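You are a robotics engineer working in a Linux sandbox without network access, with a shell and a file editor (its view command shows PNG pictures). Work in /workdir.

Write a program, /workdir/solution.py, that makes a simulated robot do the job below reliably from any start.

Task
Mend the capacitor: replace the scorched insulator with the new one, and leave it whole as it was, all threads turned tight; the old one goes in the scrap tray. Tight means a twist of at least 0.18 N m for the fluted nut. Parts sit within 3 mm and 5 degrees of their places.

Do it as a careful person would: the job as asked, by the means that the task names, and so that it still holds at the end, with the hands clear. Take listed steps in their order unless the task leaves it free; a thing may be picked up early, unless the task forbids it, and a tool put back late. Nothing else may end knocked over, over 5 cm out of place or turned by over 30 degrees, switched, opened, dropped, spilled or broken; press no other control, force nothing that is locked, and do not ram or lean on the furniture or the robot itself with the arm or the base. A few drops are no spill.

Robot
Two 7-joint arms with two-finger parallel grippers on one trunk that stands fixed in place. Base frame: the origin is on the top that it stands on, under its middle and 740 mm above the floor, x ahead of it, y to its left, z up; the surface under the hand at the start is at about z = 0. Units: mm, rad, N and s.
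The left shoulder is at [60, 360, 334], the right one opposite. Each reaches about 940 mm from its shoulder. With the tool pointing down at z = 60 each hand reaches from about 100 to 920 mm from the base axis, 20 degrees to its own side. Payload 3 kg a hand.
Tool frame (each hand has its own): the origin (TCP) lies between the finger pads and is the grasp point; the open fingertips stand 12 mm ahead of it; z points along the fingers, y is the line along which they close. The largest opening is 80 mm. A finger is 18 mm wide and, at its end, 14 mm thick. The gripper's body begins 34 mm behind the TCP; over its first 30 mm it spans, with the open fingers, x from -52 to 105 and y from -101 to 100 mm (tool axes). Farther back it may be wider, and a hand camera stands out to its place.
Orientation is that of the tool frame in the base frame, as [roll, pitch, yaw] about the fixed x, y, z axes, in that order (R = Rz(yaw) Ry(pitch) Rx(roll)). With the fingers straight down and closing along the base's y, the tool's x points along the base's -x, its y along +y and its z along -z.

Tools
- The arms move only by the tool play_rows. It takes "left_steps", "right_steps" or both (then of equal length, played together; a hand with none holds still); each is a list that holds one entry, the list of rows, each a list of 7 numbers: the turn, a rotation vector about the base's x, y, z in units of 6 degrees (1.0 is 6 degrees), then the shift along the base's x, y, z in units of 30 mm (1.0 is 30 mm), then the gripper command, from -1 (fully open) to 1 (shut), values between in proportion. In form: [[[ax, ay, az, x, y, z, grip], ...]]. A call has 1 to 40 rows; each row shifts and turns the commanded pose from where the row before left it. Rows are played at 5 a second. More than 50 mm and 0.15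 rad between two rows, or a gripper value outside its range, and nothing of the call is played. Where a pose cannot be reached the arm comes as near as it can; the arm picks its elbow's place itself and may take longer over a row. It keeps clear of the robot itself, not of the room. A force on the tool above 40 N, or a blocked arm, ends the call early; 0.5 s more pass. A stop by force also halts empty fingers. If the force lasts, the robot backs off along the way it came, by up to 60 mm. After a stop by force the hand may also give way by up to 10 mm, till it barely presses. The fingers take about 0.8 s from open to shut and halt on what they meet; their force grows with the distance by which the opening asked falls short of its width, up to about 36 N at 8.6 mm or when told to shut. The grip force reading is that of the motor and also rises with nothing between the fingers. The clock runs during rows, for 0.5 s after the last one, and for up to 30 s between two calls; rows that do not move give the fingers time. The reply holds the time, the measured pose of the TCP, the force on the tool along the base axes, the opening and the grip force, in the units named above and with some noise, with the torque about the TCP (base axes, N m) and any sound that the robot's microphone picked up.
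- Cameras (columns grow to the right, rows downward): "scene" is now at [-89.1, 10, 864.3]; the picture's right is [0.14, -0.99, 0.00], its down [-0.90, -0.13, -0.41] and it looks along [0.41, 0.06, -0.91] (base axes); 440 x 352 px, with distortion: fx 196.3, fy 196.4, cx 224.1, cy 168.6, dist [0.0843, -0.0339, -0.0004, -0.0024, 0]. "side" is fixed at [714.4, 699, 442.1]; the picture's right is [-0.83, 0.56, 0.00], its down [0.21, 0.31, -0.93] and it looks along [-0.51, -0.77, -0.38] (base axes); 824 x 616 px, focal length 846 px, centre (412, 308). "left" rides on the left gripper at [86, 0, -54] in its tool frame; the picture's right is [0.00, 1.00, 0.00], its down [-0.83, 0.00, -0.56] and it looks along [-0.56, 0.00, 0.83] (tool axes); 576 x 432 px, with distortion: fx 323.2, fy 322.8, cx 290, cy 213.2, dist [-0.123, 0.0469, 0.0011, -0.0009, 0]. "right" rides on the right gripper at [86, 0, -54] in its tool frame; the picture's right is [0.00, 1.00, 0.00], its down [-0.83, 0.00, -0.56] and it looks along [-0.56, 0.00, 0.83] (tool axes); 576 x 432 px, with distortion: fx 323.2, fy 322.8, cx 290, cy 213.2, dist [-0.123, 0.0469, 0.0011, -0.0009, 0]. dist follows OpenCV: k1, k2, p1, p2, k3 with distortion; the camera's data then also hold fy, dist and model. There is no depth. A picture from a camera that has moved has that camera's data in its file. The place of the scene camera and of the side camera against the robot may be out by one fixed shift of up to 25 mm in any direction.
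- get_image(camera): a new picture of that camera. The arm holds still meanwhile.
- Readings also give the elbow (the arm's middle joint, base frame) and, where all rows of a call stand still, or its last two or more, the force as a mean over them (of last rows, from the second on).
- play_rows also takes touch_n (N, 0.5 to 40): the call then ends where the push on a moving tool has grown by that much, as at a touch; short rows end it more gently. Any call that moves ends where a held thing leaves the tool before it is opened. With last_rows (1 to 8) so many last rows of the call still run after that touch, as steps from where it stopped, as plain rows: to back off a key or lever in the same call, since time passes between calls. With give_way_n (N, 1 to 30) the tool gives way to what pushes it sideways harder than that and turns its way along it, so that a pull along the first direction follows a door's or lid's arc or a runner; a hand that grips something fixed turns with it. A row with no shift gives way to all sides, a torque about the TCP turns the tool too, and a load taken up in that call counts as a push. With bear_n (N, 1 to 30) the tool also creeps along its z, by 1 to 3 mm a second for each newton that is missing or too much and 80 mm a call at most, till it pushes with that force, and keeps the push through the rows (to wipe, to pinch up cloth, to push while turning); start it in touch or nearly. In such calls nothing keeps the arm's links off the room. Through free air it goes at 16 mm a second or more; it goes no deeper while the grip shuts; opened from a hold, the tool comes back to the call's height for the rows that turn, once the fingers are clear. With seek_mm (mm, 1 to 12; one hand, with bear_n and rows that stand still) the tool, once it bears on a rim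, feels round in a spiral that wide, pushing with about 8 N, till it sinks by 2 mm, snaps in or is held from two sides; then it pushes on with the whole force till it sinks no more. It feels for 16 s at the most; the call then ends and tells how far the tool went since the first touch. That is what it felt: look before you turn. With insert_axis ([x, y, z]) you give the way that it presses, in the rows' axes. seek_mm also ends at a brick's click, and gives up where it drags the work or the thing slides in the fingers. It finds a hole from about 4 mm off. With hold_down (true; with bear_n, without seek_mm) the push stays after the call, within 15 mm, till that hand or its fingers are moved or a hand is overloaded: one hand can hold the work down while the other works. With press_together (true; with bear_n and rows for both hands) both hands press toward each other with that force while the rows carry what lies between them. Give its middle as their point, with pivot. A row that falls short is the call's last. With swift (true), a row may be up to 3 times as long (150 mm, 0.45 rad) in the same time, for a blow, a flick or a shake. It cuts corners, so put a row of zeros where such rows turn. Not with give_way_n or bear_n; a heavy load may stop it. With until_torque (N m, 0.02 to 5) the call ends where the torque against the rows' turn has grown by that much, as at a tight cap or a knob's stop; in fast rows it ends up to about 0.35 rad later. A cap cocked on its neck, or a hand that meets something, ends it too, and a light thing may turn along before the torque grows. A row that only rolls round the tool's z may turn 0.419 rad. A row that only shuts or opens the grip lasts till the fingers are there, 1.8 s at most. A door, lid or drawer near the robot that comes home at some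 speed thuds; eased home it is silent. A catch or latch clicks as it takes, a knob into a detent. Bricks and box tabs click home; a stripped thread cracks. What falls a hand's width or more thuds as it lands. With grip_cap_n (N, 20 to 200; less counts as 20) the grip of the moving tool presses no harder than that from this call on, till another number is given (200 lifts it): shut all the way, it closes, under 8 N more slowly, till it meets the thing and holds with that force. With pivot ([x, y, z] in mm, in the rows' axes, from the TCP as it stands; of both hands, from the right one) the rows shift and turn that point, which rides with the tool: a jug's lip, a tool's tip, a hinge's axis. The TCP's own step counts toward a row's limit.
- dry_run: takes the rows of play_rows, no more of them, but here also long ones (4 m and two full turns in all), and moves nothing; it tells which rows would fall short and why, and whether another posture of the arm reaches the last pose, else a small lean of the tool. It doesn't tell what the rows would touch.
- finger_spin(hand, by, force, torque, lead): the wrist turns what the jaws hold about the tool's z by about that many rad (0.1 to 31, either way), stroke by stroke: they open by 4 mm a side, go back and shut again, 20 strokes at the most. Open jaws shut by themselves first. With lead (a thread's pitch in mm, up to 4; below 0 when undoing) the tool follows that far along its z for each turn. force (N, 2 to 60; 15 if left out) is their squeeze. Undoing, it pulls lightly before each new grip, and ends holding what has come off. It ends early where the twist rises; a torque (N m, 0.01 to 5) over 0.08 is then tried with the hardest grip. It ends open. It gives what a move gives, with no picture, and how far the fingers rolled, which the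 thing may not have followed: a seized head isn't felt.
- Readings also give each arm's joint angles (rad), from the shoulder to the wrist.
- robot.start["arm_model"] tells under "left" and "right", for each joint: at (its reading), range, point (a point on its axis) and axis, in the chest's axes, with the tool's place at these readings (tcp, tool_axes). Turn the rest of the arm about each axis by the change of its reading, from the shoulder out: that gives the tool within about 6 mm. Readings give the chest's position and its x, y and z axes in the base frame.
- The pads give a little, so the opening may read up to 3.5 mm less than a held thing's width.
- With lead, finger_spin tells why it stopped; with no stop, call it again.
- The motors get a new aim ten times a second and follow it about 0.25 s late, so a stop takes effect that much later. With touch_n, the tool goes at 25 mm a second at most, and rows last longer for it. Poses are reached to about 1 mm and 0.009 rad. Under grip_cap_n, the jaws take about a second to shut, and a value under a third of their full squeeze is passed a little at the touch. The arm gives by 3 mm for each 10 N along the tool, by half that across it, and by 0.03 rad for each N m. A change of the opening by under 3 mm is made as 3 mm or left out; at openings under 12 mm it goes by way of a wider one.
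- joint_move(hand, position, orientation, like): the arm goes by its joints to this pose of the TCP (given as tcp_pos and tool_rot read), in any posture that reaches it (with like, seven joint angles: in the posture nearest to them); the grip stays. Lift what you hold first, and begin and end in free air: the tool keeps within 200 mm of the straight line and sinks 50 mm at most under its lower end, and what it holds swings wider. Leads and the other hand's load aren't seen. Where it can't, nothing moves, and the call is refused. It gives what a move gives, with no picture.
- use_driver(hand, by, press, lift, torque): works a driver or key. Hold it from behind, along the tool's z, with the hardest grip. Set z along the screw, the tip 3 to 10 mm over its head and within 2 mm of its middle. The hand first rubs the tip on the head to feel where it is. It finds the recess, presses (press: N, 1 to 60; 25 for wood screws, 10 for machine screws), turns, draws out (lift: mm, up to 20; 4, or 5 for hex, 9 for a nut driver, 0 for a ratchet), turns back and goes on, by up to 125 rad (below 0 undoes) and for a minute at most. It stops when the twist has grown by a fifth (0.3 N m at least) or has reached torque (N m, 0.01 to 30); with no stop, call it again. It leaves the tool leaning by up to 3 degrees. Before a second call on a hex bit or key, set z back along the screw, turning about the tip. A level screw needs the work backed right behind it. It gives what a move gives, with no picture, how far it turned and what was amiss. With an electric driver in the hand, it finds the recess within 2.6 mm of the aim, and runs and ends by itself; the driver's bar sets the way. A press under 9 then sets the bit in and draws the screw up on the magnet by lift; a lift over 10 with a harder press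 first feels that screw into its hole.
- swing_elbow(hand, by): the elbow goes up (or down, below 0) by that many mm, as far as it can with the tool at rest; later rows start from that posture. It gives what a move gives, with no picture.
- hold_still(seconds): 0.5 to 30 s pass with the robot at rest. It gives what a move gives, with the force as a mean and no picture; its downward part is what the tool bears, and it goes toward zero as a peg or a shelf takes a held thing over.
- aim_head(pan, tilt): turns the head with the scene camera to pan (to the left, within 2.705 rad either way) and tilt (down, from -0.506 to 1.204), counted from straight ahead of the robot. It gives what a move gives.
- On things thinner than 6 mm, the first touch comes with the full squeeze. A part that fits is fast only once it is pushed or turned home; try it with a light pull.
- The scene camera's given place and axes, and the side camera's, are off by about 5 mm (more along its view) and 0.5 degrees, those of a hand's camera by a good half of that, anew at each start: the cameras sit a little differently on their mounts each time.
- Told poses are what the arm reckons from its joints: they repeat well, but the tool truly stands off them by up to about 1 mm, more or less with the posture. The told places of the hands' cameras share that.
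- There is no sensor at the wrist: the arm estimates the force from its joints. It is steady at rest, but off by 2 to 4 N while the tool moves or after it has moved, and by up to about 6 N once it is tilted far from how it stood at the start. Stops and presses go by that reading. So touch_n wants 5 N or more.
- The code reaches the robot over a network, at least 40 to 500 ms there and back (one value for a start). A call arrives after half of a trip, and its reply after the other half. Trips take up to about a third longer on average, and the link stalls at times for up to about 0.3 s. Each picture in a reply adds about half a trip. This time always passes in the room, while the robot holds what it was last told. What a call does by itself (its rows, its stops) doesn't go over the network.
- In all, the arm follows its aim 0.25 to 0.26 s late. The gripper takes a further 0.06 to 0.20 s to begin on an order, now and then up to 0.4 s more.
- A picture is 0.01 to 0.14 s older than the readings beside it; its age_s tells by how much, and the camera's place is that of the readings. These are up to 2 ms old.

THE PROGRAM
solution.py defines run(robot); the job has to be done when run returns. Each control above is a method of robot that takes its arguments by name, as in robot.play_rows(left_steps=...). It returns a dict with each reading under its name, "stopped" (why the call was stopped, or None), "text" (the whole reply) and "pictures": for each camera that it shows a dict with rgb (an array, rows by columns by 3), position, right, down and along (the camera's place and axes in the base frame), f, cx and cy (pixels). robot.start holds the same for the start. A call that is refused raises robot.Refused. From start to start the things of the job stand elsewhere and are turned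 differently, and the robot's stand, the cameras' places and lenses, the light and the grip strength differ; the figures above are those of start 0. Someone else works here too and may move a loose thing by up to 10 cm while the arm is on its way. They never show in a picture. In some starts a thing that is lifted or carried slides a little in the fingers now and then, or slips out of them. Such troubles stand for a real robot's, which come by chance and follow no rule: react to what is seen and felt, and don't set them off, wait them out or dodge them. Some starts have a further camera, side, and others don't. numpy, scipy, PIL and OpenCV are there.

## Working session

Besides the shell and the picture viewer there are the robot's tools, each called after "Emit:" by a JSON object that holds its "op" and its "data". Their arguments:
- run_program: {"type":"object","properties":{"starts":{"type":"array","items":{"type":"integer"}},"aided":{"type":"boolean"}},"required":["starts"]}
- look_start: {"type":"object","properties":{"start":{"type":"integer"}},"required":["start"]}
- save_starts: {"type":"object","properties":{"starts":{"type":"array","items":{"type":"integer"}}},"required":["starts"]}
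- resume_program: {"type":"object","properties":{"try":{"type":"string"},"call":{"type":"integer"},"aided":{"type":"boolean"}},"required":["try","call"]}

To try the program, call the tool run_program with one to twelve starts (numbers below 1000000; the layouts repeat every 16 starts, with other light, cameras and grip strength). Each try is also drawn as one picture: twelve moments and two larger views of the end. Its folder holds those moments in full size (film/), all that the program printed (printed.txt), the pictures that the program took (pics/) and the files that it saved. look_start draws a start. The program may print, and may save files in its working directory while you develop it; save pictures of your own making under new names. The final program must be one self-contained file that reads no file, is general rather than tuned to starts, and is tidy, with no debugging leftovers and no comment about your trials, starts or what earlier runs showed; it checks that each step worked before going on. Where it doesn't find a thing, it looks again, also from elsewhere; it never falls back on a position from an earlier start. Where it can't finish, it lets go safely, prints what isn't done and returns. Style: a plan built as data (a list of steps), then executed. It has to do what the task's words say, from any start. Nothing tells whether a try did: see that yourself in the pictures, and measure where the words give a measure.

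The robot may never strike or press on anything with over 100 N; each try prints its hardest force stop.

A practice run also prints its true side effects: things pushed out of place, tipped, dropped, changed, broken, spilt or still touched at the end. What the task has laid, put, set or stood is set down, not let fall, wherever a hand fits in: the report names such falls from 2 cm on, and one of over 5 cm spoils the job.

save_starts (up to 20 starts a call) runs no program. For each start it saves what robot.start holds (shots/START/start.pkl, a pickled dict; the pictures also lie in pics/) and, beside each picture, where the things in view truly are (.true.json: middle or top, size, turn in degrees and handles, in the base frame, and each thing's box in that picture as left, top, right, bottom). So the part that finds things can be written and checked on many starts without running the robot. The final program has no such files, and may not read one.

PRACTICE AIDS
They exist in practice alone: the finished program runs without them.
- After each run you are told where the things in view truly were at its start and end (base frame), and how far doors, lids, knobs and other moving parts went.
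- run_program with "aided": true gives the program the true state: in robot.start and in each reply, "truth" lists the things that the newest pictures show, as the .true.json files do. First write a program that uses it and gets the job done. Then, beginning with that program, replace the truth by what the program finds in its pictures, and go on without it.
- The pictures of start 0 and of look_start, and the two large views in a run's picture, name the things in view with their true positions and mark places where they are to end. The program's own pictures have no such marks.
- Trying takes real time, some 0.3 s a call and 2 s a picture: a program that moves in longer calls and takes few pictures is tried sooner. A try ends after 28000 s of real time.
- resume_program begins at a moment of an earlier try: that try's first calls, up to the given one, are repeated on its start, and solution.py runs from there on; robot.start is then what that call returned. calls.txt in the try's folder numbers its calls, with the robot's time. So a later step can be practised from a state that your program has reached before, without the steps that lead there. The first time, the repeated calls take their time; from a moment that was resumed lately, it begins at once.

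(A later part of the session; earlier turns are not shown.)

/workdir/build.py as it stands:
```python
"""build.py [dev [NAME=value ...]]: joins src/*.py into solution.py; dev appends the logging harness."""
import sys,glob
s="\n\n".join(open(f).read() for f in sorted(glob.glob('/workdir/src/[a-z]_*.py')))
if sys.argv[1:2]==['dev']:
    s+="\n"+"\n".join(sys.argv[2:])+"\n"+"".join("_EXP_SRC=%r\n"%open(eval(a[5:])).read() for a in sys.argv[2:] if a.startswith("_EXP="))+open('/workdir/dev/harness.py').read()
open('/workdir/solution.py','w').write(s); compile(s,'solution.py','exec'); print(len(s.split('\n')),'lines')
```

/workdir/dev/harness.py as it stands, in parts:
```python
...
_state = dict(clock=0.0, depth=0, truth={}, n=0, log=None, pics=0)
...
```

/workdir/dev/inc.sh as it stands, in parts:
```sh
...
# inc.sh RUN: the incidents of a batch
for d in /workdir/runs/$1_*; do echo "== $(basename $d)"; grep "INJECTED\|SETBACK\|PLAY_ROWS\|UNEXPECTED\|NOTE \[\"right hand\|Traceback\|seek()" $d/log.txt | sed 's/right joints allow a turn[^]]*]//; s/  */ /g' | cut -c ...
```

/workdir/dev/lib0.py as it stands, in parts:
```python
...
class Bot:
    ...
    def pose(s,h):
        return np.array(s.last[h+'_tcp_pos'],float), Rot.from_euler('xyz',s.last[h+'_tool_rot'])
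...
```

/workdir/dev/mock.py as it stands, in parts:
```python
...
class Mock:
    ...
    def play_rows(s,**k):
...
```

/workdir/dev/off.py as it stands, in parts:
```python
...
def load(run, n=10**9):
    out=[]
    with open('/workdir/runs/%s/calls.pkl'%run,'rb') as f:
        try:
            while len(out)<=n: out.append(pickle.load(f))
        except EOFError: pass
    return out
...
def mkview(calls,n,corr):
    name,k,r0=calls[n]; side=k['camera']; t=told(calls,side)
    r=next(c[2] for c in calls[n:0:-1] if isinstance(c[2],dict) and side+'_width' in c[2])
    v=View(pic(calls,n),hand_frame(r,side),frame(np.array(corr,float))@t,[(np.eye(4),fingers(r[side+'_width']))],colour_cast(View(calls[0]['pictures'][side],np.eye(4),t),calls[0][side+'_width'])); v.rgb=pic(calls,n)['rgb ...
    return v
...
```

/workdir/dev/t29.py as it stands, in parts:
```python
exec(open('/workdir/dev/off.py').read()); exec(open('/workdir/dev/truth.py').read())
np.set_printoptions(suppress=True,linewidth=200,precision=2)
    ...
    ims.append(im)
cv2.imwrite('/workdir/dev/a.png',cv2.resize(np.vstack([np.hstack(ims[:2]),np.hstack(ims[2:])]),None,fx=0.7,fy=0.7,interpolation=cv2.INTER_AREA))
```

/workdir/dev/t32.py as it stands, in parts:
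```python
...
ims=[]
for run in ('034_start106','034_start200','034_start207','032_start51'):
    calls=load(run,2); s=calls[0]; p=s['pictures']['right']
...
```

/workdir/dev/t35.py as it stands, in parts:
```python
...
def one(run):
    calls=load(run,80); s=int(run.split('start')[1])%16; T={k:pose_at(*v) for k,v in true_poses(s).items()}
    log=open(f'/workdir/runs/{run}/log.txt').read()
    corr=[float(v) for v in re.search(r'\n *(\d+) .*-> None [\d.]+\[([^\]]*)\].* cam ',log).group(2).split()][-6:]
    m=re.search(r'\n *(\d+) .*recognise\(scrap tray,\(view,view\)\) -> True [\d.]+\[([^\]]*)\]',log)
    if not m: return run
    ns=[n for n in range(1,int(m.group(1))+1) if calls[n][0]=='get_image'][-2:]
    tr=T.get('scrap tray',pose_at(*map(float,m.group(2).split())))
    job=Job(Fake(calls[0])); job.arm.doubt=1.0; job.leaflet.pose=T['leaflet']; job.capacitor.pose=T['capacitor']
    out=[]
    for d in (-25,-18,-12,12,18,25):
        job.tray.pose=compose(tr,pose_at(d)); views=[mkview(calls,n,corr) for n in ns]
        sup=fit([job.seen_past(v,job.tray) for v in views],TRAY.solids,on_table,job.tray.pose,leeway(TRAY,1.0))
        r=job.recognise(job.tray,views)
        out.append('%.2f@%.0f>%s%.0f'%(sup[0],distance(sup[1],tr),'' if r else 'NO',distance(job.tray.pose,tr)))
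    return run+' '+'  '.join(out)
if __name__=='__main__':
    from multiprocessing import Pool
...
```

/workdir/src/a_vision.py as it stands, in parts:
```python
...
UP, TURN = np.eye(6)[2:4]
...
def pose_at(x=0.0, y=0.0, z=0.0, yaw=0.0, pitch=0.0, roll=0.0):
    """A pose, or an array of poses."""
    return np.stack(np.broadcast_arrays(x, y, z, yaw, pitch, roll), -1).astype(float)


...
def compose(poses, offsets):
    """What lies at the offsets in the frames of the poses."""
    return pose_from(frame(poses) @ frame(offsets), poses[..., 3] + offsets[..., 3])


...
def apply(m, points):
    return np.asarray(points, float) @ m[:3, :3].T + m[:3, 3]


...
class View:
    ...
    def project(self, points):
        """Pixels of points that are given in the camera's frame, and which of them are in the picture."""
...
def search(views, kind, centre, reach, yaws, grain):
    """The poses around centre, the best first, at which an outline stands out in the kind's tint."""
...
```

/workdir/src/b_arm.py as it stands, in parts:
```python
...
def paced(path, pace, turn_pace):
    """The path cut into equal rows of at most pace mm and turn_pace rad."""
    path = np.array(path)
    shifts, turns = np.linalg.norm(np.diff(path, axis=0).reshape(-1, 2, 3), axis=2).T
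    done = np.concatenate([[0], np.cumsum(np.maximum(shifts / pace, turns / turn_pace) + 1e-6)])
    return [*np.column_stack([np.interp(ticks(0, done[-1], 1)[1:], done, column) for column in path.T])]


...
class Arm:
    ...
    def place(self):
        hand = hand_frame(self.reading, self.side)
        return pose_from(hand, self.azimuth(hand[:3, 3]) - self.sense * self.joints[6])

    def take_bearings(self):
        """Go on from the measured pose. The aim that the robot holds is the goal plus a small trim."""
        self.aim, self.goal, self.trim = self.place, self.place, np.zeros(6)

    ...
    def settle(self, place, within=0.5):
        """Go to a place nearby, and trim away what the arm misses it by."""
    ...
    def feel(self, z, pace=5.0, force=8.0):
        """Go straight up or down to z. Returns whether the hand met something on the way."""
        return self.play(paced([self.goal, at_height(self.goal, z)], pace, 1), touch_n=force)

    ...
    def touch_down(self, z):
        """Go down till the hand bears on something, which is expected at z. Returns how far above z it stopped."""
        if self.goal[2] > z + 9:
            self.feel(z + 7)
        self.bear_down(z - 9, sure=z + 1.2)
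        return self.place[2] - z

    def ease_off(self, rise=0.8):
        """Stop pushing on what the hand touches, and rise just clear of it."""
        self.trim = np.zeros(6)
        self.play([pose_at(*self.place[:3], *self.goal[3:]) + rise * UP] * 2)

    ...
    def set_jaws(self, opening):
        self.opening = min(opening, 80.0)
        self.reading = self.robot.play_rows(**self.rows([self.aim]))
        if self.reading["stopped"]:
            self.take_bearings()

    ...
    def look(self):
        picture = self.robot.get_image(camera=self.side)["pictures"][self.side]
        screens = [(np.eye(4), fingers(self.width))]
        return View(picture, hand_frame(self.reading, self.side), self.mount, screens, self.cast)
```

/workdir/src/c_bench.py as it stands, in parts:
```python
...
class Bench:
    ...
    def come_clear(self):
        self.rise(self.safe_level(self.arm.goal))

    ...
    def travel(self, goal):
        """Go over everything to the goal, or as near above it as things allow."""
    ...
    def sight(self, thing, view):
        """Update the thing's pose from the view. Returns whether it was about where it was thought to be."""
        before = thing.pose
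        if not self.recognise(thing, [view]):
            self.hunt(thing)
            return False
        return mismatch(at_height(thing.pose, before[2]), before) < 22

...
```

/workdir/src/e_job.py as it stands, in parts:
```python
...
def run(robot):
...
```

```bash
cd /workdir && grep -n -m1 -B8 -A50 "SETBACK" runs/035_start106/log.txt | cut -c1-210 | grep -v PIC
```

```text
224- 258  437.1  take_up(clamp bridge) -> None hold [0.3 0.0 -13.7 -3.142] w 27.5 f 34.3
225- 259  440.2  feel(115.80,pace=4,force=12) -> False at [252.0 210.4 115.8 1.594 -0.000 -0.002] F [-0.6, -0.6, -0.5]
227- 260  440.2 check_hold(view) -> True 0.96[0.6 -0.4 -13.6 -3.139 0.002 -0.002] hold [0.6 -0.4 -13.6 -3.139 0.002 -0.002] TRUE d=[0.4 0. ] dz=0 dyaw=0 tilt=0
228- 260  440.2 lay_aside(clamp bridge)
229- 261  440.2  choose(arr(1500, 6),arr(1500,),lay the clamp bridge aside) -> [91.3 171.7 13.6 1.115 0.002 -0.002] cheapest 57
230- 261  440.2  set_down([91.3 171.7 13.6 1.115 0.002 -0.002],0.00)
231- 264  445.1   PLAY_ROWS {} ["right joints allow a turn about the tool's z of: [2.269, -4.538]", 'heard: thud', 'stopped in row 5 (right hand): the held thing left the tool; the commanded pose is now the mea
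232: 265  446.5   SETBACK the clamp bridge slipped out of the fingers
233- 265  446.5 recover()
234- 266  448.3  track_down(clamp bridge)
235- 267  448.3   choose(arr(4000, 6),arr(4000,),look from) -> [136.6 142.7 220.0 1.565] cheapest 2
236- 269  451.2   travel([136.6 142.7 220.0 1.565]) -> None at [136.2 142.6 220.0 1.569 -0.000 -0.002] q [1.24, 0.04, 0.18, 2.34, -0.01, 0.77, -0.14]
238- 270  451.2   UNEXPECTED clamp bridge [175.0, 203.0, 5.0] yaw -86.0 tilt 0 was [252. 211. 107.]
239- 270  451.2   LOST TRUTH clamp bridge [([175.0, 203.0, 5.0], -86.0, 0)]
240- 271  451.2   choose(arr(4000, 6),arr(4000,),look from) -> [179.5 202.1 220.0 3.468] cheapest 17
241- 273  456.7   travel([179.5 202.1 220.0 3.468]) -> None at [179.3 201.8 219.9 3.469 -0.002 0.003] q [1.11, 0.22, 0.26, 2.1, -0.07, 0.83, -2.06]
243- 274  456.7   LOST TRUTH clamp bridge [([175.0, 203.0, 5.0], -86.0, 0)]
244- 275  456.7   choose(arr(4000, 6),arr(4000,),look from) -> [117.8 178.5 220.0 -0.339] cheapest 70
245- 277  465.0   travel([117.8 178.5 220.0 -0.339]) -> None at [117.6 178.1 219.7 -0.341 -0.002 0.002] q [1.36, 0.13, 0.11, 2.22, -0.02, 0.79, 1.82]
247- 278  465.0   LOST TRUTH clamp bridge [([175.0, 203.0, 5.0], -86.0, 0)]
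248- 278  465.0   recognise(capacitor,(view,view,view)) -> True 0.84[251.6 211.2 -0.0 -1.548] TRUE d=[-0.4  0.3] dz=-0 dyaw=0 tilt=0
249- 278  465.0   fallen_pose(clamp bridge,(view,view,view)) -> [175.0 203.3 0.0 -1.491] 0.92[175.0 203.3 0.0 -1.491 0.001 -0.011] 0.62[220.9 210.5 12.3 -1.553 -0.009 1.505]
250- 278  465.0   note_if_mounted(clamp bridge) -> None mounted False fell True TRUE d=[0.  0.3] dz=0 dyaw=1 tilt=0
251- 278  465.0 nudge(clamp bridge)
252- 278  465.0 approach(clamp bridge)
253- 278  465.0  hunt(clamp bridge)
254- 279  465.0   choose(arr(4000, 6),arr(4000,),look from) -> [155.0 203.9 260.0 -0.029] cheapest 32
255- 281  478.7   travel([155.0 203.9 260.0 -0.029]) -> None at [154.9 203.9 260.1 -0.028 -0.000 0.002] q [1.4, 0.15, 0.0, 2.08, 0.0, 0.92, 1.43]
257- 282  478.7   recognise(clamp bridge,(view),reach=200) -> True 0.99[175.8 203.6 -0.7 -1.487] TRUE d=[0.8 0.6] dz=-1 dyaw=1 tilt=0
258- 282  478.7  SETBACK the hand has no way to grip the clamp bridge
259- 282  478.7 recover()
260- 282  478.7 nudge(clamp bridge)
261- 282  478.7 approach(clamp bridge)
262- 282  478.7  hunt(clamp bridge)
263- 283  478.7   choose(arr(4000, 6),arr(4000,),look from) -> [156.2 207.8 260.0 -0.209] cheapest 30
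264- 285  486.4   travel([156.2 207.8 260.0 -0.209]) -> None at [155.9 207.5 260.3 -0.210] q [1.4, 0.16, -0.0, 2.06, 0.0, 0.92, 1.61]
266- 286  486.4   recognise(clamp bridge,(view),reach=200) -> True 0.99[175.6 203.5 -1.0 -1.490] TRUE d=[0.6 0.5] dz=-1 dyaw=1 tilt=0
267- 286  486.4  SETBACK the hand has no way to grip the clamp bridge
268- 286  486.4 recover()
269- 286  486.4 nudge(clamp bridge)
270- 286  486.4 approach(clamp bridge)
271- 286  486.4  hunt(clamp bridge)
272- 287  486.4   choose(arr(4000, 6),arr(4000,),look from) -> [155.7 205.1 260.0 -0.079] cheapest 30
273- 289  493.8   travel([155.7 205.1 260.0 -0.079]) -> None at [155.3 205.1 260.2 -0.076] q [1.39, 0.15, 0.01, 2.07, -0.0, 0.92, 1.48]
275- 290  493.8   recognise(clamp bridge,(view),reach=200) -> True 0.98[175.6 203.6 -1.2 -1.489] TRUE d=[0.6 0.6] dz=-1 dyaw=1 tilt=0
276- 290  493.8  SETBACK the hand has no way to grip the clamp bridge
277- 290  493.8 recover()
278- 290  493.8 nudge(clamp bridge)
279- 290  493.8 approach(clamp bridge)
280- 290  493.8  hunt(clamp bridge)
281- 291  493.8   choose(arr(4000, 6),arr(4000,),look from) -> [156.2 208.4 260.0 -0.243] cheapest 44
282- 293  501.4   travel([156.2 208.4 260.0 -0.243]) -> None at [155.9 208.3 260.0 -0.243 -0.000 -0.001] q [1.4, 0.16, 0.0, 2.06, 0.0, 0.92, 1.65]
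```

View /workdir/runs/035_start106/film.png

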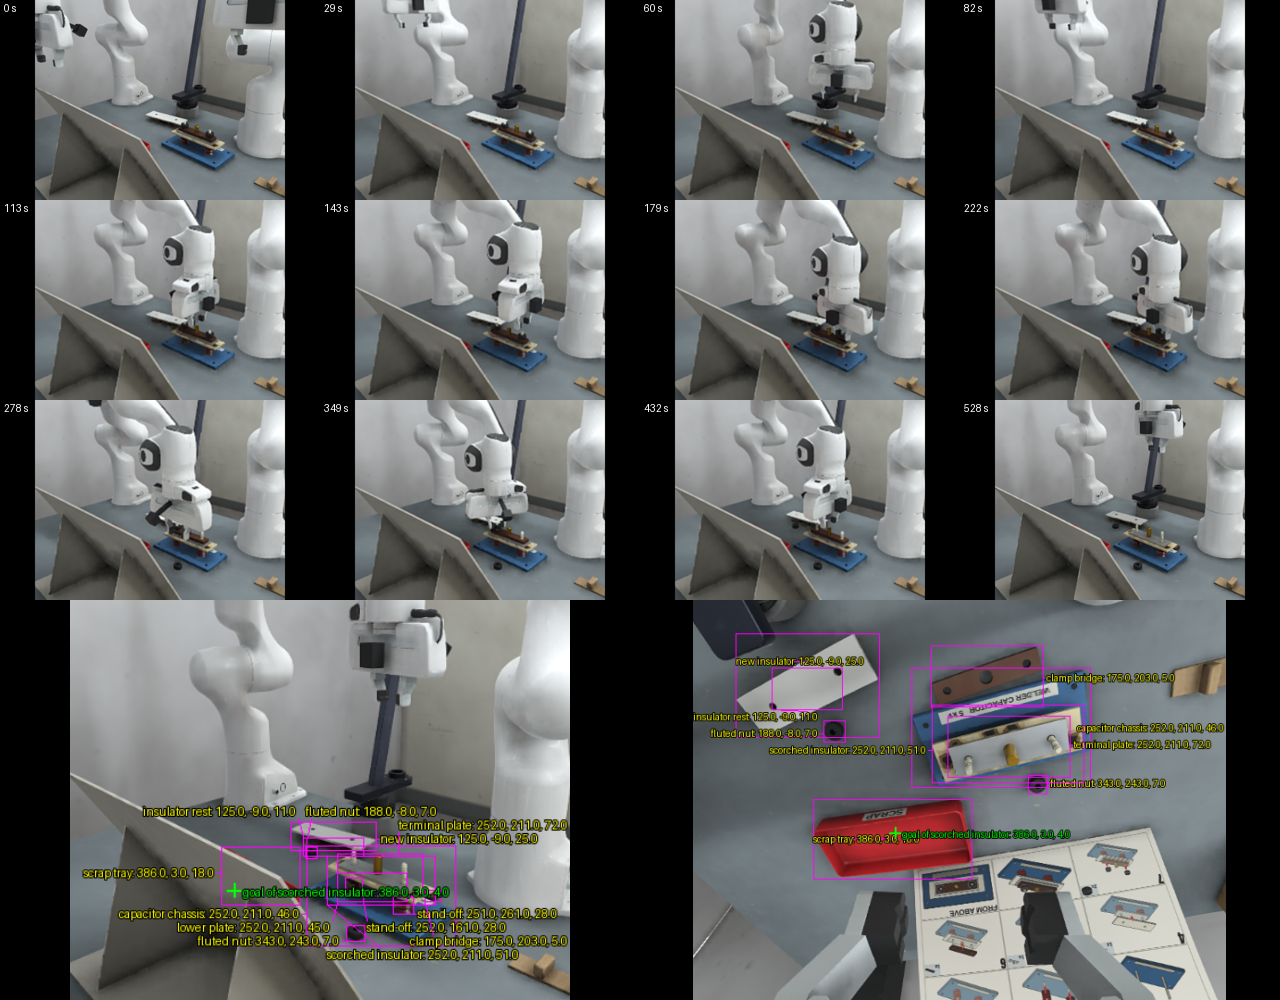

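```bash
cd /workdir && grep -n -m1 -B14 -A90 "SETBACK" runs/035_start209/log.txt | grep -v "PIC\|settle\|choose\|travel\|feel(" | sed 's/right joints allow a turn[^]]*]//' | cut -c1-200 | head -50; grep -c . runs/035_start209/calls.txt; ls runs/035_start209/pics | wc -l
```

```text
515- 538  885.1   recognise(second nut,(view)) -> True 0.87[333.2 172.6 0.0 3.845] TRUE d=[ 1.2 -0.4] dz=0 dyaw=0 tilt=0
519- 544  893.9  lift_off(second nut)
520- 544  893.9   take_up(second nut) -> None hold [0.4 -0.0 -13.7 0.000] w 24.6 f 42.4
523- 546  896.1  check_hold(view) -> True 0.90[0.4 0.2 -13.3 0.000 -0.003 0.000] hold [0.4 0.2 -13.3 0.000 -0.003 0.000] TRUE d=[1.1 0.3] dz=0 dyaw=0 tilt=0
524- 546  896.1 lower_onto_studs(second nut)
525- 546  896.1  aim_at(capacitor,<bound method Handling.seat_places of <<run_path>.Job object at 0x7fcc1fb5f770>>)
528- 550  899.6   PLAY_ROWS {} ["", 'stopped in row 4 (right hand): the held thing left the tool; the commanded pose is now the measured one'] [332.6, 172.2, 80.1] 0.0 [1.035, 0.534, 0.061, 2.033, -0.
529: 551  901.0   SETBACK the second nut slipped out of the fingers
530- 551  901.0 recover()
531- 552  902.8  track_down(second nut)
535- 556  905.8   UNEXPECTED fluted nut [306.0, 192.0, 7.0] yaw -148.0 tilt 180 was [332. 172.  32.]
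536- 556  905.8   LOST TRUTH second nut [([207.0, 162.0, 76.0], -151.0, 0), ([306.0, 192.0, 7.0], -148.0, 180)]
540- 560  914.6   LOST TRUTH second nut [([207.0, 162.0, 76.0], -151.0, 0), ([306.0, 192.0, 7.0], -148.0, 180)]
544- 564  920.4   LOST TRUTH second nut [([207.0, 162.0, 76.0], -151.0, 0), ([306.0, 192.0, 7.0], -148.0, 180)]
545- 564  920.4   recognise(capacitor,(view,view,view)) -> True 0.75[161.2 142.4 0.2 -2.723] TRUE d=[-0.8  1.4] dz=0 dyaw=-1 tilt=0
546- 564  920.4   fallen_pose(second nut,(view,view,view)) -> [306.7 191.6 -0.9 3.863] 0.91[306.7 191.6 -0.9 3.863] 0.60[475.3 67.9 90.6 3.863]
547- 564  920.4   note_if_mounted(second nut) -> None mounted False fell True TRUE d=[ 0.7 -0.4] dz=-1 dyaw=0 tilt=180
548- 564  920.4 fetch(second nut)
549- 564  920.4  nudge(second nut)
550- 564  920.4  approach(second nut)
554- 569  927.8   recognise(second nut,(view)) -> True 0.70[307.0 191.6 -0.9 3.863] TRUE d=[ 1.  -0.4] dz=-1 dyaw=0 tilt=180
557- 572  933.1   recognise(second nut,(view)) -> True 0.65[308.6 191.2 -0.0 3.863] 0.61[323.5 189.0 14.0 3.863] TRUE d=[ 2.6 -0.8] dz=-0 dyaw=0 tilt=180
561- 576  940.3  lift_off(second nut)
562- 576  940.3   take_up(second nut) -> None hold [0.2 0.0 -13.3 0.000] w 24.6 f 41.6
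565- 578  942.5  UNEXPECTED fluted nut [306.0, 192.0, 32.0] yaw -148.0 tilt 180 was [306. 192.   7.]
566- 578  942.5  check_hold(view) -> True 0.60[-2.8 0.0 -11.1 0.000] 0.46[3.2 0.2 -14.6 0.000] hold [-2.8 0.0 -11.1 0.000] TRUE d=[ 5.5 -0.9] dz=2 dyaw=0 tilt=180
567- 578  942.5 lower_onto_studs(second nut)
568- 578  942.5  aim_at(capacitor,<bound method Handling.seat_places of <<run_path>.Job object at 0x7fcc1fb5f770>>)
573- 584  949.0   UNEXPECTED fluted nut [190.0, 245.0, 143.0] yaw -149.0 tilt 180 was [207. 162.  76.]
574- 584  949.0   recognise(capacitor,(view)) -> True 0.76[161.8 141.3 0.8 -2.725] TRUE d=[-0.1  0.4] dz=1 dyaw=-1 tilt=0
578- 588  952.8  UNEXPECTED fluted nut [111.0, 121.0, 113.0] yaw -149.0 tilt 180 was [190. 245. 143.]
579- 588  952.8  check_hold(view) -> True 0.67[-2.8 0.1 -11.1 0.000] 0.56[-5.8 -0.2 -8.6 0.000 -0.002 0.000] hold [-2.8 0.1 -11.1 0.000] TRUE d=[5.3 0. ] dz=2 dyaw=0 tilt=180
580- 588  952.8  recognise(capacitor,(view)) -> True 0.92[162.4 140.2 0.2 -2.720] TRUE d=[ 0.4 -0.8] dz=0 dyaw=-1 tilt=0
584- 592  967.1  PLAY_ROWS {'bear_n': 8, 'seek_mm': 5} ["", 'the right tool went since the first touch: [4.2, -0.6, -22.7]', 'stopped in row 3 (right hand): it sank and bears again, or is held from tw
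585- 592  967.1  seek() -> None at [118.0 120.3 82.2 3.079 0.002 -0.002]
587- 593  968.6  touch_down(88.32) -> -6.12 
588- 593  968.6  -> None 
589- 594  970.2 ===== screw tight second nut real 1303 cpu 44
590- 594  970.2 approach(second nut,<bound method Handling.turning_grasps of <<run_path>.Job object at 0x7fcc1fb5f770>>)
595- 601  976.8  UNEXPECTED fluted nut [116.0, 121.0, 76.0] yaw -148.0 tilt 180 was [111. 121. 113.]
596- 601  976.8  recognise(capacitor,(view)) -> True 0.91[162.9 139.9 1.0 -2.726] TRUE d=[ 1.9 -1.1] dz=1 dyaw=-1 tilt=0
599- 604  981.9  recognise(capacitor,(view)) -> True 0.82[163.2 140.2 0.8 -2.725] 0.44[168.4 140.1 -0.2 -2.723] TRUE d=[ 2.2 -0.8] dz=1 dyaw=-1 tilt=0
603- 611  990.1 stroke_range(second nut) -> (-0.01,4.39) 
604- 611  990.1 run_down(second nut,-0.01,4.39)
606- 612  990.1  measure_lift(second nut) -> None 0.82[163.1 140.1 1.3 -2.721] 0.53[117.5 119.7 69.8 -2.721] lift 0.00 TRUE d=[ 1.5 -1.3] dz=1 dyaw=0 tilt=180
608- 615 1011.6 FINGER_SPIN {'hand': 'right', 'by': 2.0, 'force': 30, 'torque': 0.3, 'lead': 1.25} ['fingers rolled: 2.007', 'strokes: 2'] [116.4, 119.6, 84.1] 37.7 [0.422, 0.532, 0.937, 2.395, -0.843
610- 616 1011.6 measure_lift(second nut) -> None 0.87[162.9 140.3 0.7 -2.722] 0.55[117.3 119.9 69.4 -2.722] lift 0.00 TRUE d=[ 1.3 -0.1] dz=1 dyaw=0 tilt=180
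612- 619 1023.4 FINGER_SPIN {'hand': 'right', 'by': 2.0, 'force': 30, 'torque': 0.3, 'lead': 1.25} ['fingers rolled: 2.007', 'strokes: 2'] [116.7, 120.5, 83.1] 38.6 [0.627, 0.424, 0.747, 2.412, -0.642
614- 620 1023.4 measure_lift(second nut) -> None 0.88[162.0 140.6 0.2 -2.722] 0.49[116.3 120.2 68.7 -2.722] lift 0.00 TRUE d=[-0.7  0.2] dz=0 dyaw=0 tilt=180
616- 623 1035.7 FINGER_SPIN {'hand': 'right', 'by': 2.0, 'force': 30, 'torque': 0.3, 'lead': 1.25} ['fingers rolled: 2.007', 'strokes: 2'] [116.6, 120.5, 83.1] 38.6 [0.63, 0.426, 0.745, 2.41, -0.627, 
1141
436
```

```bash
cd /workdir && cat > dev/t36.py <<'EOF'
import re,glob
for f in sorted(glob.glob('/workdir/runs/0[23]*/log.txt')):
    L=open(f).read().split('\n'); run=f.split('/')[-2]
    for i,l in enumerate(L):
        m=re.search(r'SETBACK the (.*) slipped out',l)
        if not m: continue
        inj=any('INJECTED' in q for q in L[max(0,i-4):i])
        at=re.search(r"\] (\[[-\d., ]+\]) [\d.]+ \[",' '.join(L[i-2:i])) or re.search(r"at (\[[-\d., ]+\])",' '.join(L[i-2:i]))
        t=next((q for q in L[i:i+30] if 'LOST TRUTH' in q and '([' in q),'')
        st=re.findall(r'\(\[([^\]]*)\], (-?[\d.]+), (\d+|None)\)',t)
        print(run.ljust(13),'inj' if inj else 'NAT',m.group(1)[:12].ljust(12),at and 'z%.0f'%eval(at.group(1))[2],['z%.0f t%s'%(float(a.split(',')[2]),c) for a,b,c in st if not(c=='0' and float(a.split(',')[2]) in (76,77) )])
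EOF
python3 dev/t36.py | tr -d "'" | sort -k2,3 | awk '{$1=substr($1,1,3) "_" substr($1,10); print}' | column -c 200
```

```text
bash: column: command not found
```

```bash
cd /workdir && python3 dev/t36.py | tr -d "'" | sort -k2,4 | awk '{$1=substr($1,1,3) "_" substr($1,10); print}' | paste - - | cut -c1-200; ls runs/0[23]*/log.txt | wc -l
```

```text
024_3 NAT second nut z59 [z7 t0, z7 t0]	027_5 NAT second nut z80 [z7 t0, z7 t0]
024_0 NAT terminal pla z72 [z19 t0]	024_4 NAT terminal pla z71 [z19 t0]
024_5 NAT terminal pla z132 [z19 t0]	024_5 NAT terminal pla z58 [z19 t0]
027_5 NAT terminal pla z51 [z19 t0]	027_11 NAT clamp bridge z103 []
028_20 NAT clamp bridge z33 [z5 t0]	028_20 NAT clamp bridge z95 [z64 t0]
029_46 NAT clamp bridge z91 [z64 t0]	032_52 NAT clamp bridge z64 [z5 t0]
032_56 NAT first nut z109 [z83 t0]	033_56 NAT first nut z109 [z83 t0]
028_18 NAT new insulato z116 [z14 t14]	028_18 NAT new insulato z122 [z12 t9]
028_19 NAT second nut z34 [z7 t0]	033_56 NAT second nut z66 []
028_20 NAT terminal pla z53 [z19 t0]	029_32 inj clamp bridge z58 [z5 t0]
029_34 inj clamp bridge z121 [z5 t0]	029_39 inj clamp bridge z112 [z5 t0]
029_39 inj clamp bridge z80 [z64 t0]	029_45 inj clamp bridge z122 [z5 t0]
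029_45 inj clamp bridge z94 [z9 t0]	029_46 inj clamp bridge z121 [z14 t90]
032_52 inj clamp bridge z30 [z5 t0]	032_52 inj clamp bridge z51 [z5 t0]
032_55 inj clamp bridge z135 [z19 t0]	032_55 inj clamp bridge z49 [z19 t0]
032_57 inj clamp bridge z81 [z14 t90]	029_33 inj first nut z37 [z7 t180, z7 t0]
029_33 inj first nut z77 [z7 t180, z7 t0]	029_33 inj first nut z90 [z7 t0, z7 t0]
029_36 inj first nut z121 [z21 t0]	029_36 inj first nut z121 [z83 t0]
029_40 inj first nut z121 [z21 t0]	029_42 inj first nut z121 [z83 t0]
032_49 inj first nut z115 [z7 t0, z7 t0]	032_49 inj first nut z126 [z7 t180, z7 t0]
032_50 inj first nut z13 [z7 t0]	032_51 inj first nut z121 [z13 t90]
032_51 inj first nut z62 [z13 t90]	032_53 inj first nut z132 [z-727 t90, z7 t0]
032_58 inj first nut z60 [z7 t0]	032_61 inj first nut z107 [z7 t0]
029_32 inj new insulato z134 [z11 t19]	029_35 inj new insulato z150 [z3 t0]
029_39 inj new insulato z59 [z3 t0]	032_53 inj new insulato z110 [z51 t0]
032_53 inj new insulato z111 [z51 t0]	032_53 inj new insulato z94 [z51 t0]
032_57 inj new insulato z142 []	032_58 inj new insulato z29 [z25 t0]
032_61 inj new insulato z66 [z25 t0]	029_39 inj scorched ins z17 [z7 t0]
029_41 inj scorched ins z145 [z27 t102]	029_42 inj scorched ins z119 [z11 t166]
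032_50 inj scorched ins z134 [z8 t3]	032_50 inj scorched ins z150 [z3 t0]
032_50 inj scorched ins z260 [z3 t0]	032_50 inj scorched ins z260 [z3 t0]
032_50 inj scorched ins z400 [z3 t0]	032_51 inj scorched ins z150 [z3 t0]
032_52 inj scorched ins z139 [z3 t180]	032_53 inj scorched ins z66 [z7 t0]
029_32 inj second nut z103 [z7 t0, z83 t0]	029_37 inj second nut z120 [z7 t0, z21 t0]
032_48 inj second nut z122 []	032_49 inj second nut z104 [z83 t0]
032_49 inj second nut z120 [z7 t0, z7 t0]	032_53 inj second nut z121 [z7 t0, z83 t0]
032_56 inj second nut z102 []	032_56 inj second nut z116 []
032_56 inj second nut z58 [z7 t180]	032_56 inj second nut z66 []
032_61 inj second nut z60 [z7 t0, z7 t0]	029_32 inj terminal pla z128 [z27 t7]
029_39 inj terminal pla z30 [z19 t0]	029_39 inj terminal pla z36 [z19 t0]
029_39 inj terminal pla z64 [z19 t0]	029_39 inj terminal pla z64 [z19 t0]
029_39 inj terminal pla z75 [z19 t0]	032_48 inj terminal pla z127 []
032_57 inj terminal pla z126 []	032_57 inj terminal pla z91 []
032_61 inj terminal pla z144 [z19 t0]	035_106 NAT clamp bridge z121 [z5 t0]
034_204 NAT first nut z92 [z7 t0, z7 t0]	034_204 NAT scorched ins z120 [z51 t0]
035_209 NAT second nut z80 [z7 t180]	
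90
```

```bash
cd /workdir && for s in 210 212; do grep -A14 "recognise(scrap tray,(view))" runs/035_start$s/log.txt | grep -v PIC | cut -c1-190 | head -16; done; cat > dev/t37.py <<'EOF'
exec(open('/workdir/dev/off.py').read())
np.set_printoptions(suppress=True,linewidth=200,precision=2)
def corr_of(run):
    log=open(f'/workdir/runs/{run}/log.txt').read()
    return [float(v) for v in re.search(r'\n *(\d+) .*-> None [\d.]+\[([^\]]*)\].* cam ',log).group(2).split()][-6:]
def crops(run,ns,tilt,half=24):
    calls=load(run,max(ns)); out=[]
    for n in ns:
        if calls[n][0]!='get_image': continue
        v=mkview(calls,n,corr_of(run))
        for t in v.truth:
            if t['name']=='fluted nut' and t['tilt']==tilt and t['centre'][2]<60:
                pc=apply(v.from_base,[t['centre']]); p,ok=v.project(pc)
                if not ok[0]: continue
                s=100/(half*v.focal[0]/pc[0,2])
                M=np.float32([[s,0,100-s*p[0,0]],[0,s,100-s*p[0,1]]])
                im=cv2.warpAffine(v.rgb[...,::-1],M,(200,200),flags=cv2.INTER_CUBIC)
                im=np.uint8(255*(im/255.)**0.7).copy()
                cv2.putText(im,'%d z%.0f'%(n,v.hand[2,3]),(2,12),0,0.45,(0,255,255)); out.append(im)
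    return out
if __name__=='__main__':
    rows=[crops('035_start209',range(530,547),0)[-7:],crops('035_start209',range(553,580),180)[:7]]
    L=open('/workdir/runs/032_start51/log.txt').read()
    ns=[int(m) for m in re.findall(r'\n *(\d+) [^\n]*LOST TRUTH first nut[^\n]*, 90\)',L)]
    rows.append(crops('032_start51',range(ns[0],ns[0]+40),90)[:7])
    cv2.imwrite('/workdir/dev/a.png',np.vstack([np.hstack(r+[np.zeros((200,200,3),np.uint8)]*(7-len(r))) for r in rows]))
EOF
python3 dev/t37.py
```

```text
 300  465.0  recognise(scrap tray,(view)) -> True 0.80[316.6 -100.8 -0.1 -1.982] TRUE d=[2.6 0.2] dz=-1 dyaw=-1 tilt=0
 301  465.0  choose(arr(84, 6),arr(84,),bring the scorched insulator to the scrap tray) -> [317.4 -99.4 16.1 1.159 -0.003 -0.002] cheapest 2
 301  465.0 set_down([317.4 -99.4 16.1 1.159 -0.003 -0.002],4.00,rise=4,gap=5)
 303  468.4  travel([317.4 -99.4 46.1 1.159 -0.003 -0.002]) -> None at [317.5 -99.0 61.7 1.159 -0.005 0.001] q [1.24, 0.18, -0.36, 2.8, 0.36, 0.18, -0.63]
 304  468.4  check_hold(view) -> True 0.97[0.4 0.4 -4.6 -3.141 -0.003 0.001] hold [0.4 0.4 -4.6 -3.141 -0.003 0.001] TRUE d=[-0.7  0.5] dz=1 dyaw=-1 tilt=0
 305  471.3  feel(23.11) -> False at [317.5 -99.0 22.6 1.159 -0.005 0.001] F [-0.4, 0.6, 0.6]
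 306  473.4  feel(7.11,pace=1.50,force=6.50) -> True at [317.6 -98.7 16.2 1.159 -0.005 0.001] F [0.1, -0.1, 2.5]
 306  473.4  touch_down(16.11) -> 0.09 
 309  477.5  feel(32.11,force=12) -> False at [317.5 -98.6 32.0 1.159 -0.005 0.001] F [0.7, 0.1, -0.4]
 311  479.0 choose(arr(4000, 6),arr(4000,),look from) -> [306.6 -123.7 180.0 1.159] cheapest 1
 315  485.2 JOINT_MOVE {} [] [306.9, -123.7, 179.9] 59.5 [0.723, -0.346, 0.047, 2.894, 0.035, 0.592, -0.421]
 315  485.2 travel([306.6 -123.7 180.0 1.159]) -> None at [306.9 -123.7 179.9 1.157 -0.004 0.002] q [0.72, -0.35, 0.05, 2.89, 0.04, 0.59, -0.42]
 316  485.2 recognise(scrap tray,(view)) -> True 0.85[315.7 -104.9 3.4 -1.985] TRUE d=[-1.3 -2.9] dz=3 dyaw=0 tilt=0
 317  485.2 recognise(scorched insulator,(view)) -> True 0.99[320.5 -98.4 4.1 -1.974] TRUE d=[ 0.5 -0.4] dz=-0 dyaw=-0 tilt=0
 317  485.2 ===== put on new insulator real 733 cpu 26
 317  485.2 fetch(new insulator)
 301  443.3  recognise(scrap tray,(view)) -> True 0.84[430.5 -145.2 0.1 -1.429] TRUE d=[ 0.5 -0.2] dz=-0 dyaw=0 tilt=0
 302  443.3  choose(arr(84, 6),arr(84,),bring the scorched insulator to the scrap tray) -> [430.4 -143.3 16.0 1.708 0.001 -0.001] cheapest 2
 302  443.3 set_down([430.4 -143.3 16.0 1.708 0.001 -0.001],4.00,rise=4,gap=5)
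 304  446.3  travel([430.4 -143.3 46.0 1.708 0.001 -0.001]) -> None at [431.1 -143.2 61.6 1.714 0.002 0.001] q [0.68, 0.27, -0.13, 2.61, 0.12, 0.27, -1.27]
 305  446.3  check_hold(view) -> True 0.98[0.1 0.3 -6.2 -3.144 0.003 0.003] 0.71[-3.4 0.2 -6.3 -3.144 0.002 -0.001] hold [0.1 0.3 -6.2 -3.144 0.003 0.003] TRUE d=[-0.2 -0.2] dz=-0 dyaw=0 til
 306  450.4  feel(23.04) -> False at [431.5 -143.1 22.3 1.714 0.002 0.001] F [2.5, -1.0, 0.1]
 307  452.3  feel(7.04,pace=1.50,force=6.50) -> True at [431.9 -143.2 16.2 1.713 0.002 -0.001] F [3.8, -2.6, 2.7]
 307  452.3  touch_down(16.04) -> 0.16 
 310  455.6  feel(32.04,force=12) -> False at [432.7 -143.2 31.9 1.707 0.002 0.002] F [1.3, -0.2, 0.8]
 312  457.1 choose(arr(4000, 6),arr(4000,),look from) -> [433.9 -170.0 180.0 1.708] cheapest 1
 315  460.8 travel([433.9 -170.0 180.0 1.708]) -> None at [434.6 -169.8 180.2 1.707 0.002 0.002] q [0.64, -0.11, -0.18, 2.65, -0.04, 0.6, -1.21]
 316  460.8 recognise(scrap tray,(view)) -> True 0.91[431.6 -143.9 -0.2 -1.429] TRUE d=[-1.4  0.1] dz=-1 dyaw=0 tilt=0
 317  460.8 recognise(scorched insulator,(view)) -> True 0.99[433.8 -141.9 4.1 -1.443] TRUE d=[-0.2  0.1] dz=-0 dyaw=-1 tilt=0
 317  460.8 ===== put on new insulator real 709 cpu 29
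 317  460.8 fetch(new insulator)
 317  460.8  nudge(new insulator)
```

View /workdir/dev/a.png

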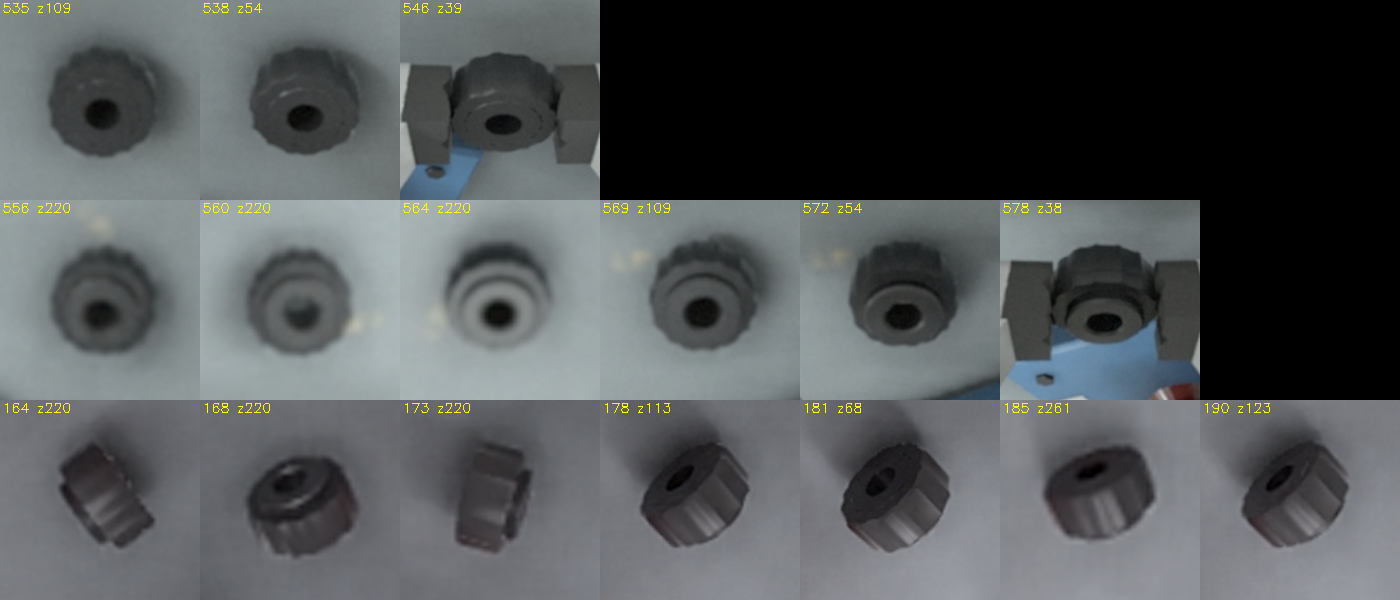

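```bash
cd /workdir && sed -n 120,220p dev/harness.py; ls dev/*.py | tr '\n' ' '; sed -n 276,282p runs/035_start106/calls.txt | cut -c1-150
```

```text
def fit(views, solids, to_camera, start, spread, spans=(6, 3, 2, 2)):
    r = _fit0(views, solids, to_camera, start, spread, spans)
    if len(spans) > 1: _L.append(r)
    return r
def _best():
    r = sorted(_L, key=lambda f: -f[0]); _L.clear()
    keep = []
    for s, x in r:
        if all(np.linalg.norm(x[:3] - y[:3]) > 1.5 for _, y in keep): keep.append((s, x))
    return " ".join("%.2f%s" % (s, _r(x)) for s, x in keep[:2])

for _n in "survey hunt track_down nudge approach lift_off fetch lay_aside set_down aim_at unscrew recover shift_capacitor run_down".split():
    _trace(Job, _n)
_trace(Job, "calibrate", lambda s, t: _best() + " " + "cam " + _r(s.arm.mount[:3, 3]) + _truth(t, t.pose))
_trace(Job, "recognise", lambda s, t, *a: _best() + " " + _truth(t, t.pose), False)
_trace(Job, "fallen_pose", lambda s, t, *a: _best(), False)
_trace(Job, "note_if_mounted", lambda s, t: "mounted %s fell %s " % (t.mounted, t.fell) + _truth(t, t.pose), False)
_trace(Arm, "push", lambda s, *a: "at %s F %s" % (_r(s.place), s.reading[s.side + "_ft_force"]), False)
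_trace(Job, "check_hold", lambda s, *a: _best() + " hold " + _r(s.arm.hold) + " " + _truth(s.arm.load, s.arm.load_pose()), False)
_trace(Job, "in_place", lambda s, t, *a: _best() + " seat " + _r(s.seat_of(t)) + _truth(t, s.seat_of(t)), False)
_trace(Job, "measure_lift", lambda s, t: _best() + " lift %.2f " % t.lift + _truth(t, s.pose_of(t)), False)
_trace(Job, "lower_onto_studs", lambda s, t: "")
_trace(Job, "stroke_range", lambda s, t: "", False)
_trace(Job, "stroke", lambda s, t, *a: "z %.1f w %.1f e %s F %s" % (s.arm.place[2], s.arm.width, _r(s.arm.place - s.arm.goal), s.arm.reading[s.arm.side + "_ft_force"]), False)
_trace(Job, "travel", lambda s, *a: "at %s q %s" % (_r(s.arm.place), np.round(s.arm.reading[s.arm.side + "_joint angles"], 2).tolist()), False)
_trace(Arm, "feel", lambda s, *a: "at %s F %s" % (_r(s.place), s.reading[s.side + "_ft_force"]), False)
_trace(Arm, "touch_down", lambda s, *a: "", False)
_trace(Arm, "seek", lambda s, *a: "at %s" % _r(s.place), False)
_trace(Job, "work_site", lambda s, *a: "", False)
_trace(Job, "choose", lambda s, p, c, *a: "cheapest %.0f" % c.min(), False)
_trace(Job, "keep_room_for", lambda s, *a: " ".join(_r(p.berth) for p in a), False)
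_trace(Arm, "settle", lambda s, *a: "e %s trim %s" % (_r(s.place - s.goal), _r(s.trim)), False)
_trace(Arm, "take_up", lambda s, *a: "hold %s w %.1f f %s" % (_r(s.hold), s.width, s.reading[s.side + "_finger_force"]), False)
PLAN = [(getattr(Job, st[0].__name__), *st[1:]) for st in PLAN]

_carry0 = carry_out
def carry_out(job, step):
    _state["depth"] = 0; _log("=====", title(step), "real %.0f cpu %.0f" % (_tm.time() - _state["t0"], _tm.process_time()))
    _state["job"] = job
    if _STOP and title(step) == _STOP: raise SystemExit
    return _carry0(job, step)

def _load_calls(folder, n=10 ** 9):
    out = []
    with open(folder + "/calls.pkl", "rb") as f:
        try:
            while len(out) <= n: out.append(_pk.load(f))
        except EOFError: pass
    return out

def run(robot):
    _state["log"], _state["t0"] = open("log.txt", "w"), _tm.time()
    try:
        try: _real_run(_Spy(robot, _load_calls(*_REPLAY) if _REPLAY else None))
        except _Takeover:
            _state["depth"] = 0; exec(_EXP_SRC, dict(globals(), job=_state["job"]))
    except SystemExit:
        print("stopped early")
    except Exception:
        _log(_tb.format_exc()); print(_tb.format_exc()[-900:])
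    _log("END real %.0f" % (_tm.time() - _state["t0"]))
    print("calls", _state["n"], "clock %.0f" % _state["clock"], "real %.0f" % (_tm.time() - _state["t0"]))
dev/a_vision_v1.py dev/colours.py dev/e20.py dev/e21.py dev/e30.py dev/e31.py dev/e40.py dev/ed.py dev/exp10.py dev/exp11.py dev/exp12.py dev/exp13.py dev/exp14.py dev/fitcol.py dev/fitcol2.py dev/harness.py dev/kin.py dev/layouts.py dev/lib0.py dev/lib1.py dev/mock.py dev/mont.py dev/mp.py dev/off.py dev/p1.py dev/p2.py dev/p3.py dev/p4.py dev/rd.py dev/rp.py dev/show.py dev/t1.py dev/t10.py dev/t11.py dev/t12.py dev/t13.py dev/t14.py dev/t15.py dev/t2.py dev/t20.py dev/t21.py dev/t22.py dev/t23.py dev/t24.py dev/t25.py dev/t26.py dev/t27.py dev/t28.py dev/t29.py dev/t3.py dev/t30.py dev/t31.py dev/t32.py dev/t33.py dev/t34.py dev/t35.py dev/t36.py dev/t37.py dev/t4.py dev/t5.py dev/t6.py dev/t7.py dev/t8.py dev/t9.py dev/truth.py dev/vt.py 276 458.1 s dry_run
277 465.0 s play_rows
278 465.4 s get_image
279 476.6 s dry_run
280 476.9 s dry_run
281 478.7 s play_rows
282 479.1 s get_image
```

```bash
cd /workdir && cat > dev/e50.py <<'EOF'
arm=job.arm; part=job.things['clamp bridge']
def truth():
    arm.look(); return [(t['centre'],t['yaw'],t.get('tilt')) for t in _state['truth'] if t['name']=='clamp bridge']
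def drag(place,shift,opening,force,pace):
    job.come_clear(); arm.set_jaws(opening); job.travel(place+40*UP); arm.settle(place+20*UP)
    print('before',truth(), 'touch', arm.touch_down(place[2]))
    aims=paced([arm.goal,arm.goal+shift],pace,1)
    arm.reading=arm.robot.play_rows(**arm.rows([arm.aim]*2+[a+arm.trim for a in aims]),bear_n=force)
    print(arm.reading['text'].split('head pan')[-1][-200:].replace('\n',' / '),arm.reading['right_ft_force'],arm.place.round(2))
    arm.take_bearings(); arm.ease_off(); arm.feel(arm.goal[2]+40)
    print('after',truth())
    job.travel(arm.goal+60*UP); job.sight(part,arm.look())
drag(compose(part.pose,pose_at(8,0,22,math.pi/2)),pose_at(-30,-5),40,8,3)
drag(compose(part.pose,pose_at(0,0,22,math.pi/2)),pose_at(0,-50),40,8,5)
drag(compose(part.pose,pose_at(20,0,22,math.pi/2)),pose_at(-20,0),0,8,5)
part=job.things['first nut']; 
for part in (job.things['first nut'],job.things['second nut']):
    if part.pose[0]<250: break
def truth():
    arm.look(); return [(t['centre'],t['yaw'],t.get('tilt')) for t in _state['truth'] if t['name']=='fluted nut']
drag(pose_at(*part.pose[:2],26,0),pose_at(40,-20),0,8,5)
EOF
python3 build.py dev "_REPLAY=('/workdir/runs/035_start106',278)" "_EXP='/workdir/dev/e50.py'"
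```

```text
2171 lines
```

Emit:
{"op": "resume_program", "data": {"try": "035_start106", "call": 278, "aided": true}}

```text
start 106: the program ran to its end; ended at 523 s after 20 calls; force stops 0; side effects: none; picture: runs/036_start106/film.png
truly, at the start (base frame, mm): capacitor chassis middle [225.0, 221.0, 46.0], turned -90.0 degrees; stand-off middle [225.0, 271.0, 28.0], turned -90.0 degrees; stand-off middle [224.0, 171.0, 28.0], turned -90.0 degrees; lower plate middle [225.0, 221.0, 45.0], turned -90.0 degrees; new insulator middle [125.0, -9.0, 25.0], turned -82.0 degrees; terminal plate middle [225.0, 221.0, 72.0], turned -90.0 degrees; clamp bridge middle [225.0, 221.0, 64.0], turned -90.0 degrees; fluted nut middle [225.0, 271.0, 76.0], turned -90.0 degrees; fluted nut middle [224.0, 171.0, 76.0], turned -90.0 degrees; scorched insulator middle [225.0, 221.0, 50.0], turned -90.0 degrees; scrap top [386.0, 3.0, 4.0], turned -95.0 degrees; leaflet middle [569.0, 210.0, 133.0], turned -92.0 degrees; scrap tray middle [386.0, 3.0, 18.0], turned -95.0 degrees; plate rest middle [240.0, 500.0, 11.0], turned -90.0 degrees
truly, at the end (base frame, mm): capacitor chassis middle [252.0, 211.0, 46.0], turned -89.0 degrees; stand-off middle [251.0, 261.0, 28.0], turned -89.0 degrees; stand-off middle [252.0, 161.0, 28.0], turned -89.0 degrees; lower plate middle [252.0, 211.0, 45.0], turned -89.0 degrees; new insulator middle [125.0, -9.0, 25.0], turned -82.0 degrees; terminal plate middle [252.0, 211.0, 72.0], turned -89.0 degrees; clamp bridge middle [162.0, 200.0, 5.0], turned -86.0 degrees; fluted nut middle [343.0, 243.0, 7.0], turned -43.0 degrees; fluted nut middle [188.0, -8.0, 7.0], turned -33.0 degrees; scorched insulator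 middle [252.0, 211.0, 51.0], turned -89.0 degrees; scrap top [386.0, 3.0, 4.0], turned -95.0 degrees; insulator rest middle [125.0, -9.0, 11.0], turned -82.0 degrees; scrap tray middle [386.0, 3.0, 18.0], turned -95.0 degrees; plate rest middle [240.0, 500.0, 11.0], turned -90.0 degrees; leaflet middle [569.0, 210.0, 133.0], turned -92.0 degrees
take off clamp bridge: the clamp bridge slipped out of the fingers
before [([175.0, 203.0, 5.0], -86.0, 0)] touch 0.06291484111651258
dy; short by 1.0 mm and 0.0 rad) / right joints allow a turn about the tool's z of: [0.524, 0.0] / chest position: [-0.2, 0.0, 334.0] / chest axes: [[1.0, 0.0, 0.0], [0.0, 1.0, 0.0001], [0.0, -0.0001, 1.0]] [-3.2, -1.1, 8.1] [ 1.622e+02  1.939e+02  2.190e+01  8.000e-02 -0.000e+00  0.000e+00]
after [([162.0, 200.0, 5.0], -86.0, 0)]
 ^^^^^^^^^^^^^^^
<run_path>._Takeover

During handling of the above exception, another exception occurred:

Traceback (most recent call last):
  File "solution.py", line 2164, in run
    _state["depth"] = 0; exec(_EXP_SRC, dict(globals(), job=_state["job"]))
                         ~~~~^^^^^^^^^^^^^^^^^^^^^^^^^^^^^^^^^^^^^^^^^^^^^^
  File "<string>", line 14, in <module>
  File "<string>", line 5, in drag
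  File "solution.py", line 2098, in g
    try: r = f(self, *a, **k)
             ~^^^^^^^^^^^^^^^
  File "solution.py", line 1127, in travel
    arm.follow(*path)
    ~~~~~~~~~~^^^^^^^
  File "solution.py", line 810, in follow
    self.play(way[1:] + [path[-1]] * 2)
    ~~~~~~~~~^^^^^^^^^^^^^^^^^^^^^^^^^^
  File "solution.py", line 792, in play
    raise Setback(f"the {self.side} arm was stopped: {stopped or 'out of reach'}")
<run_path>.Setback: the right arm was stopped: out of reach

calls 298 clock 523 real 70
```

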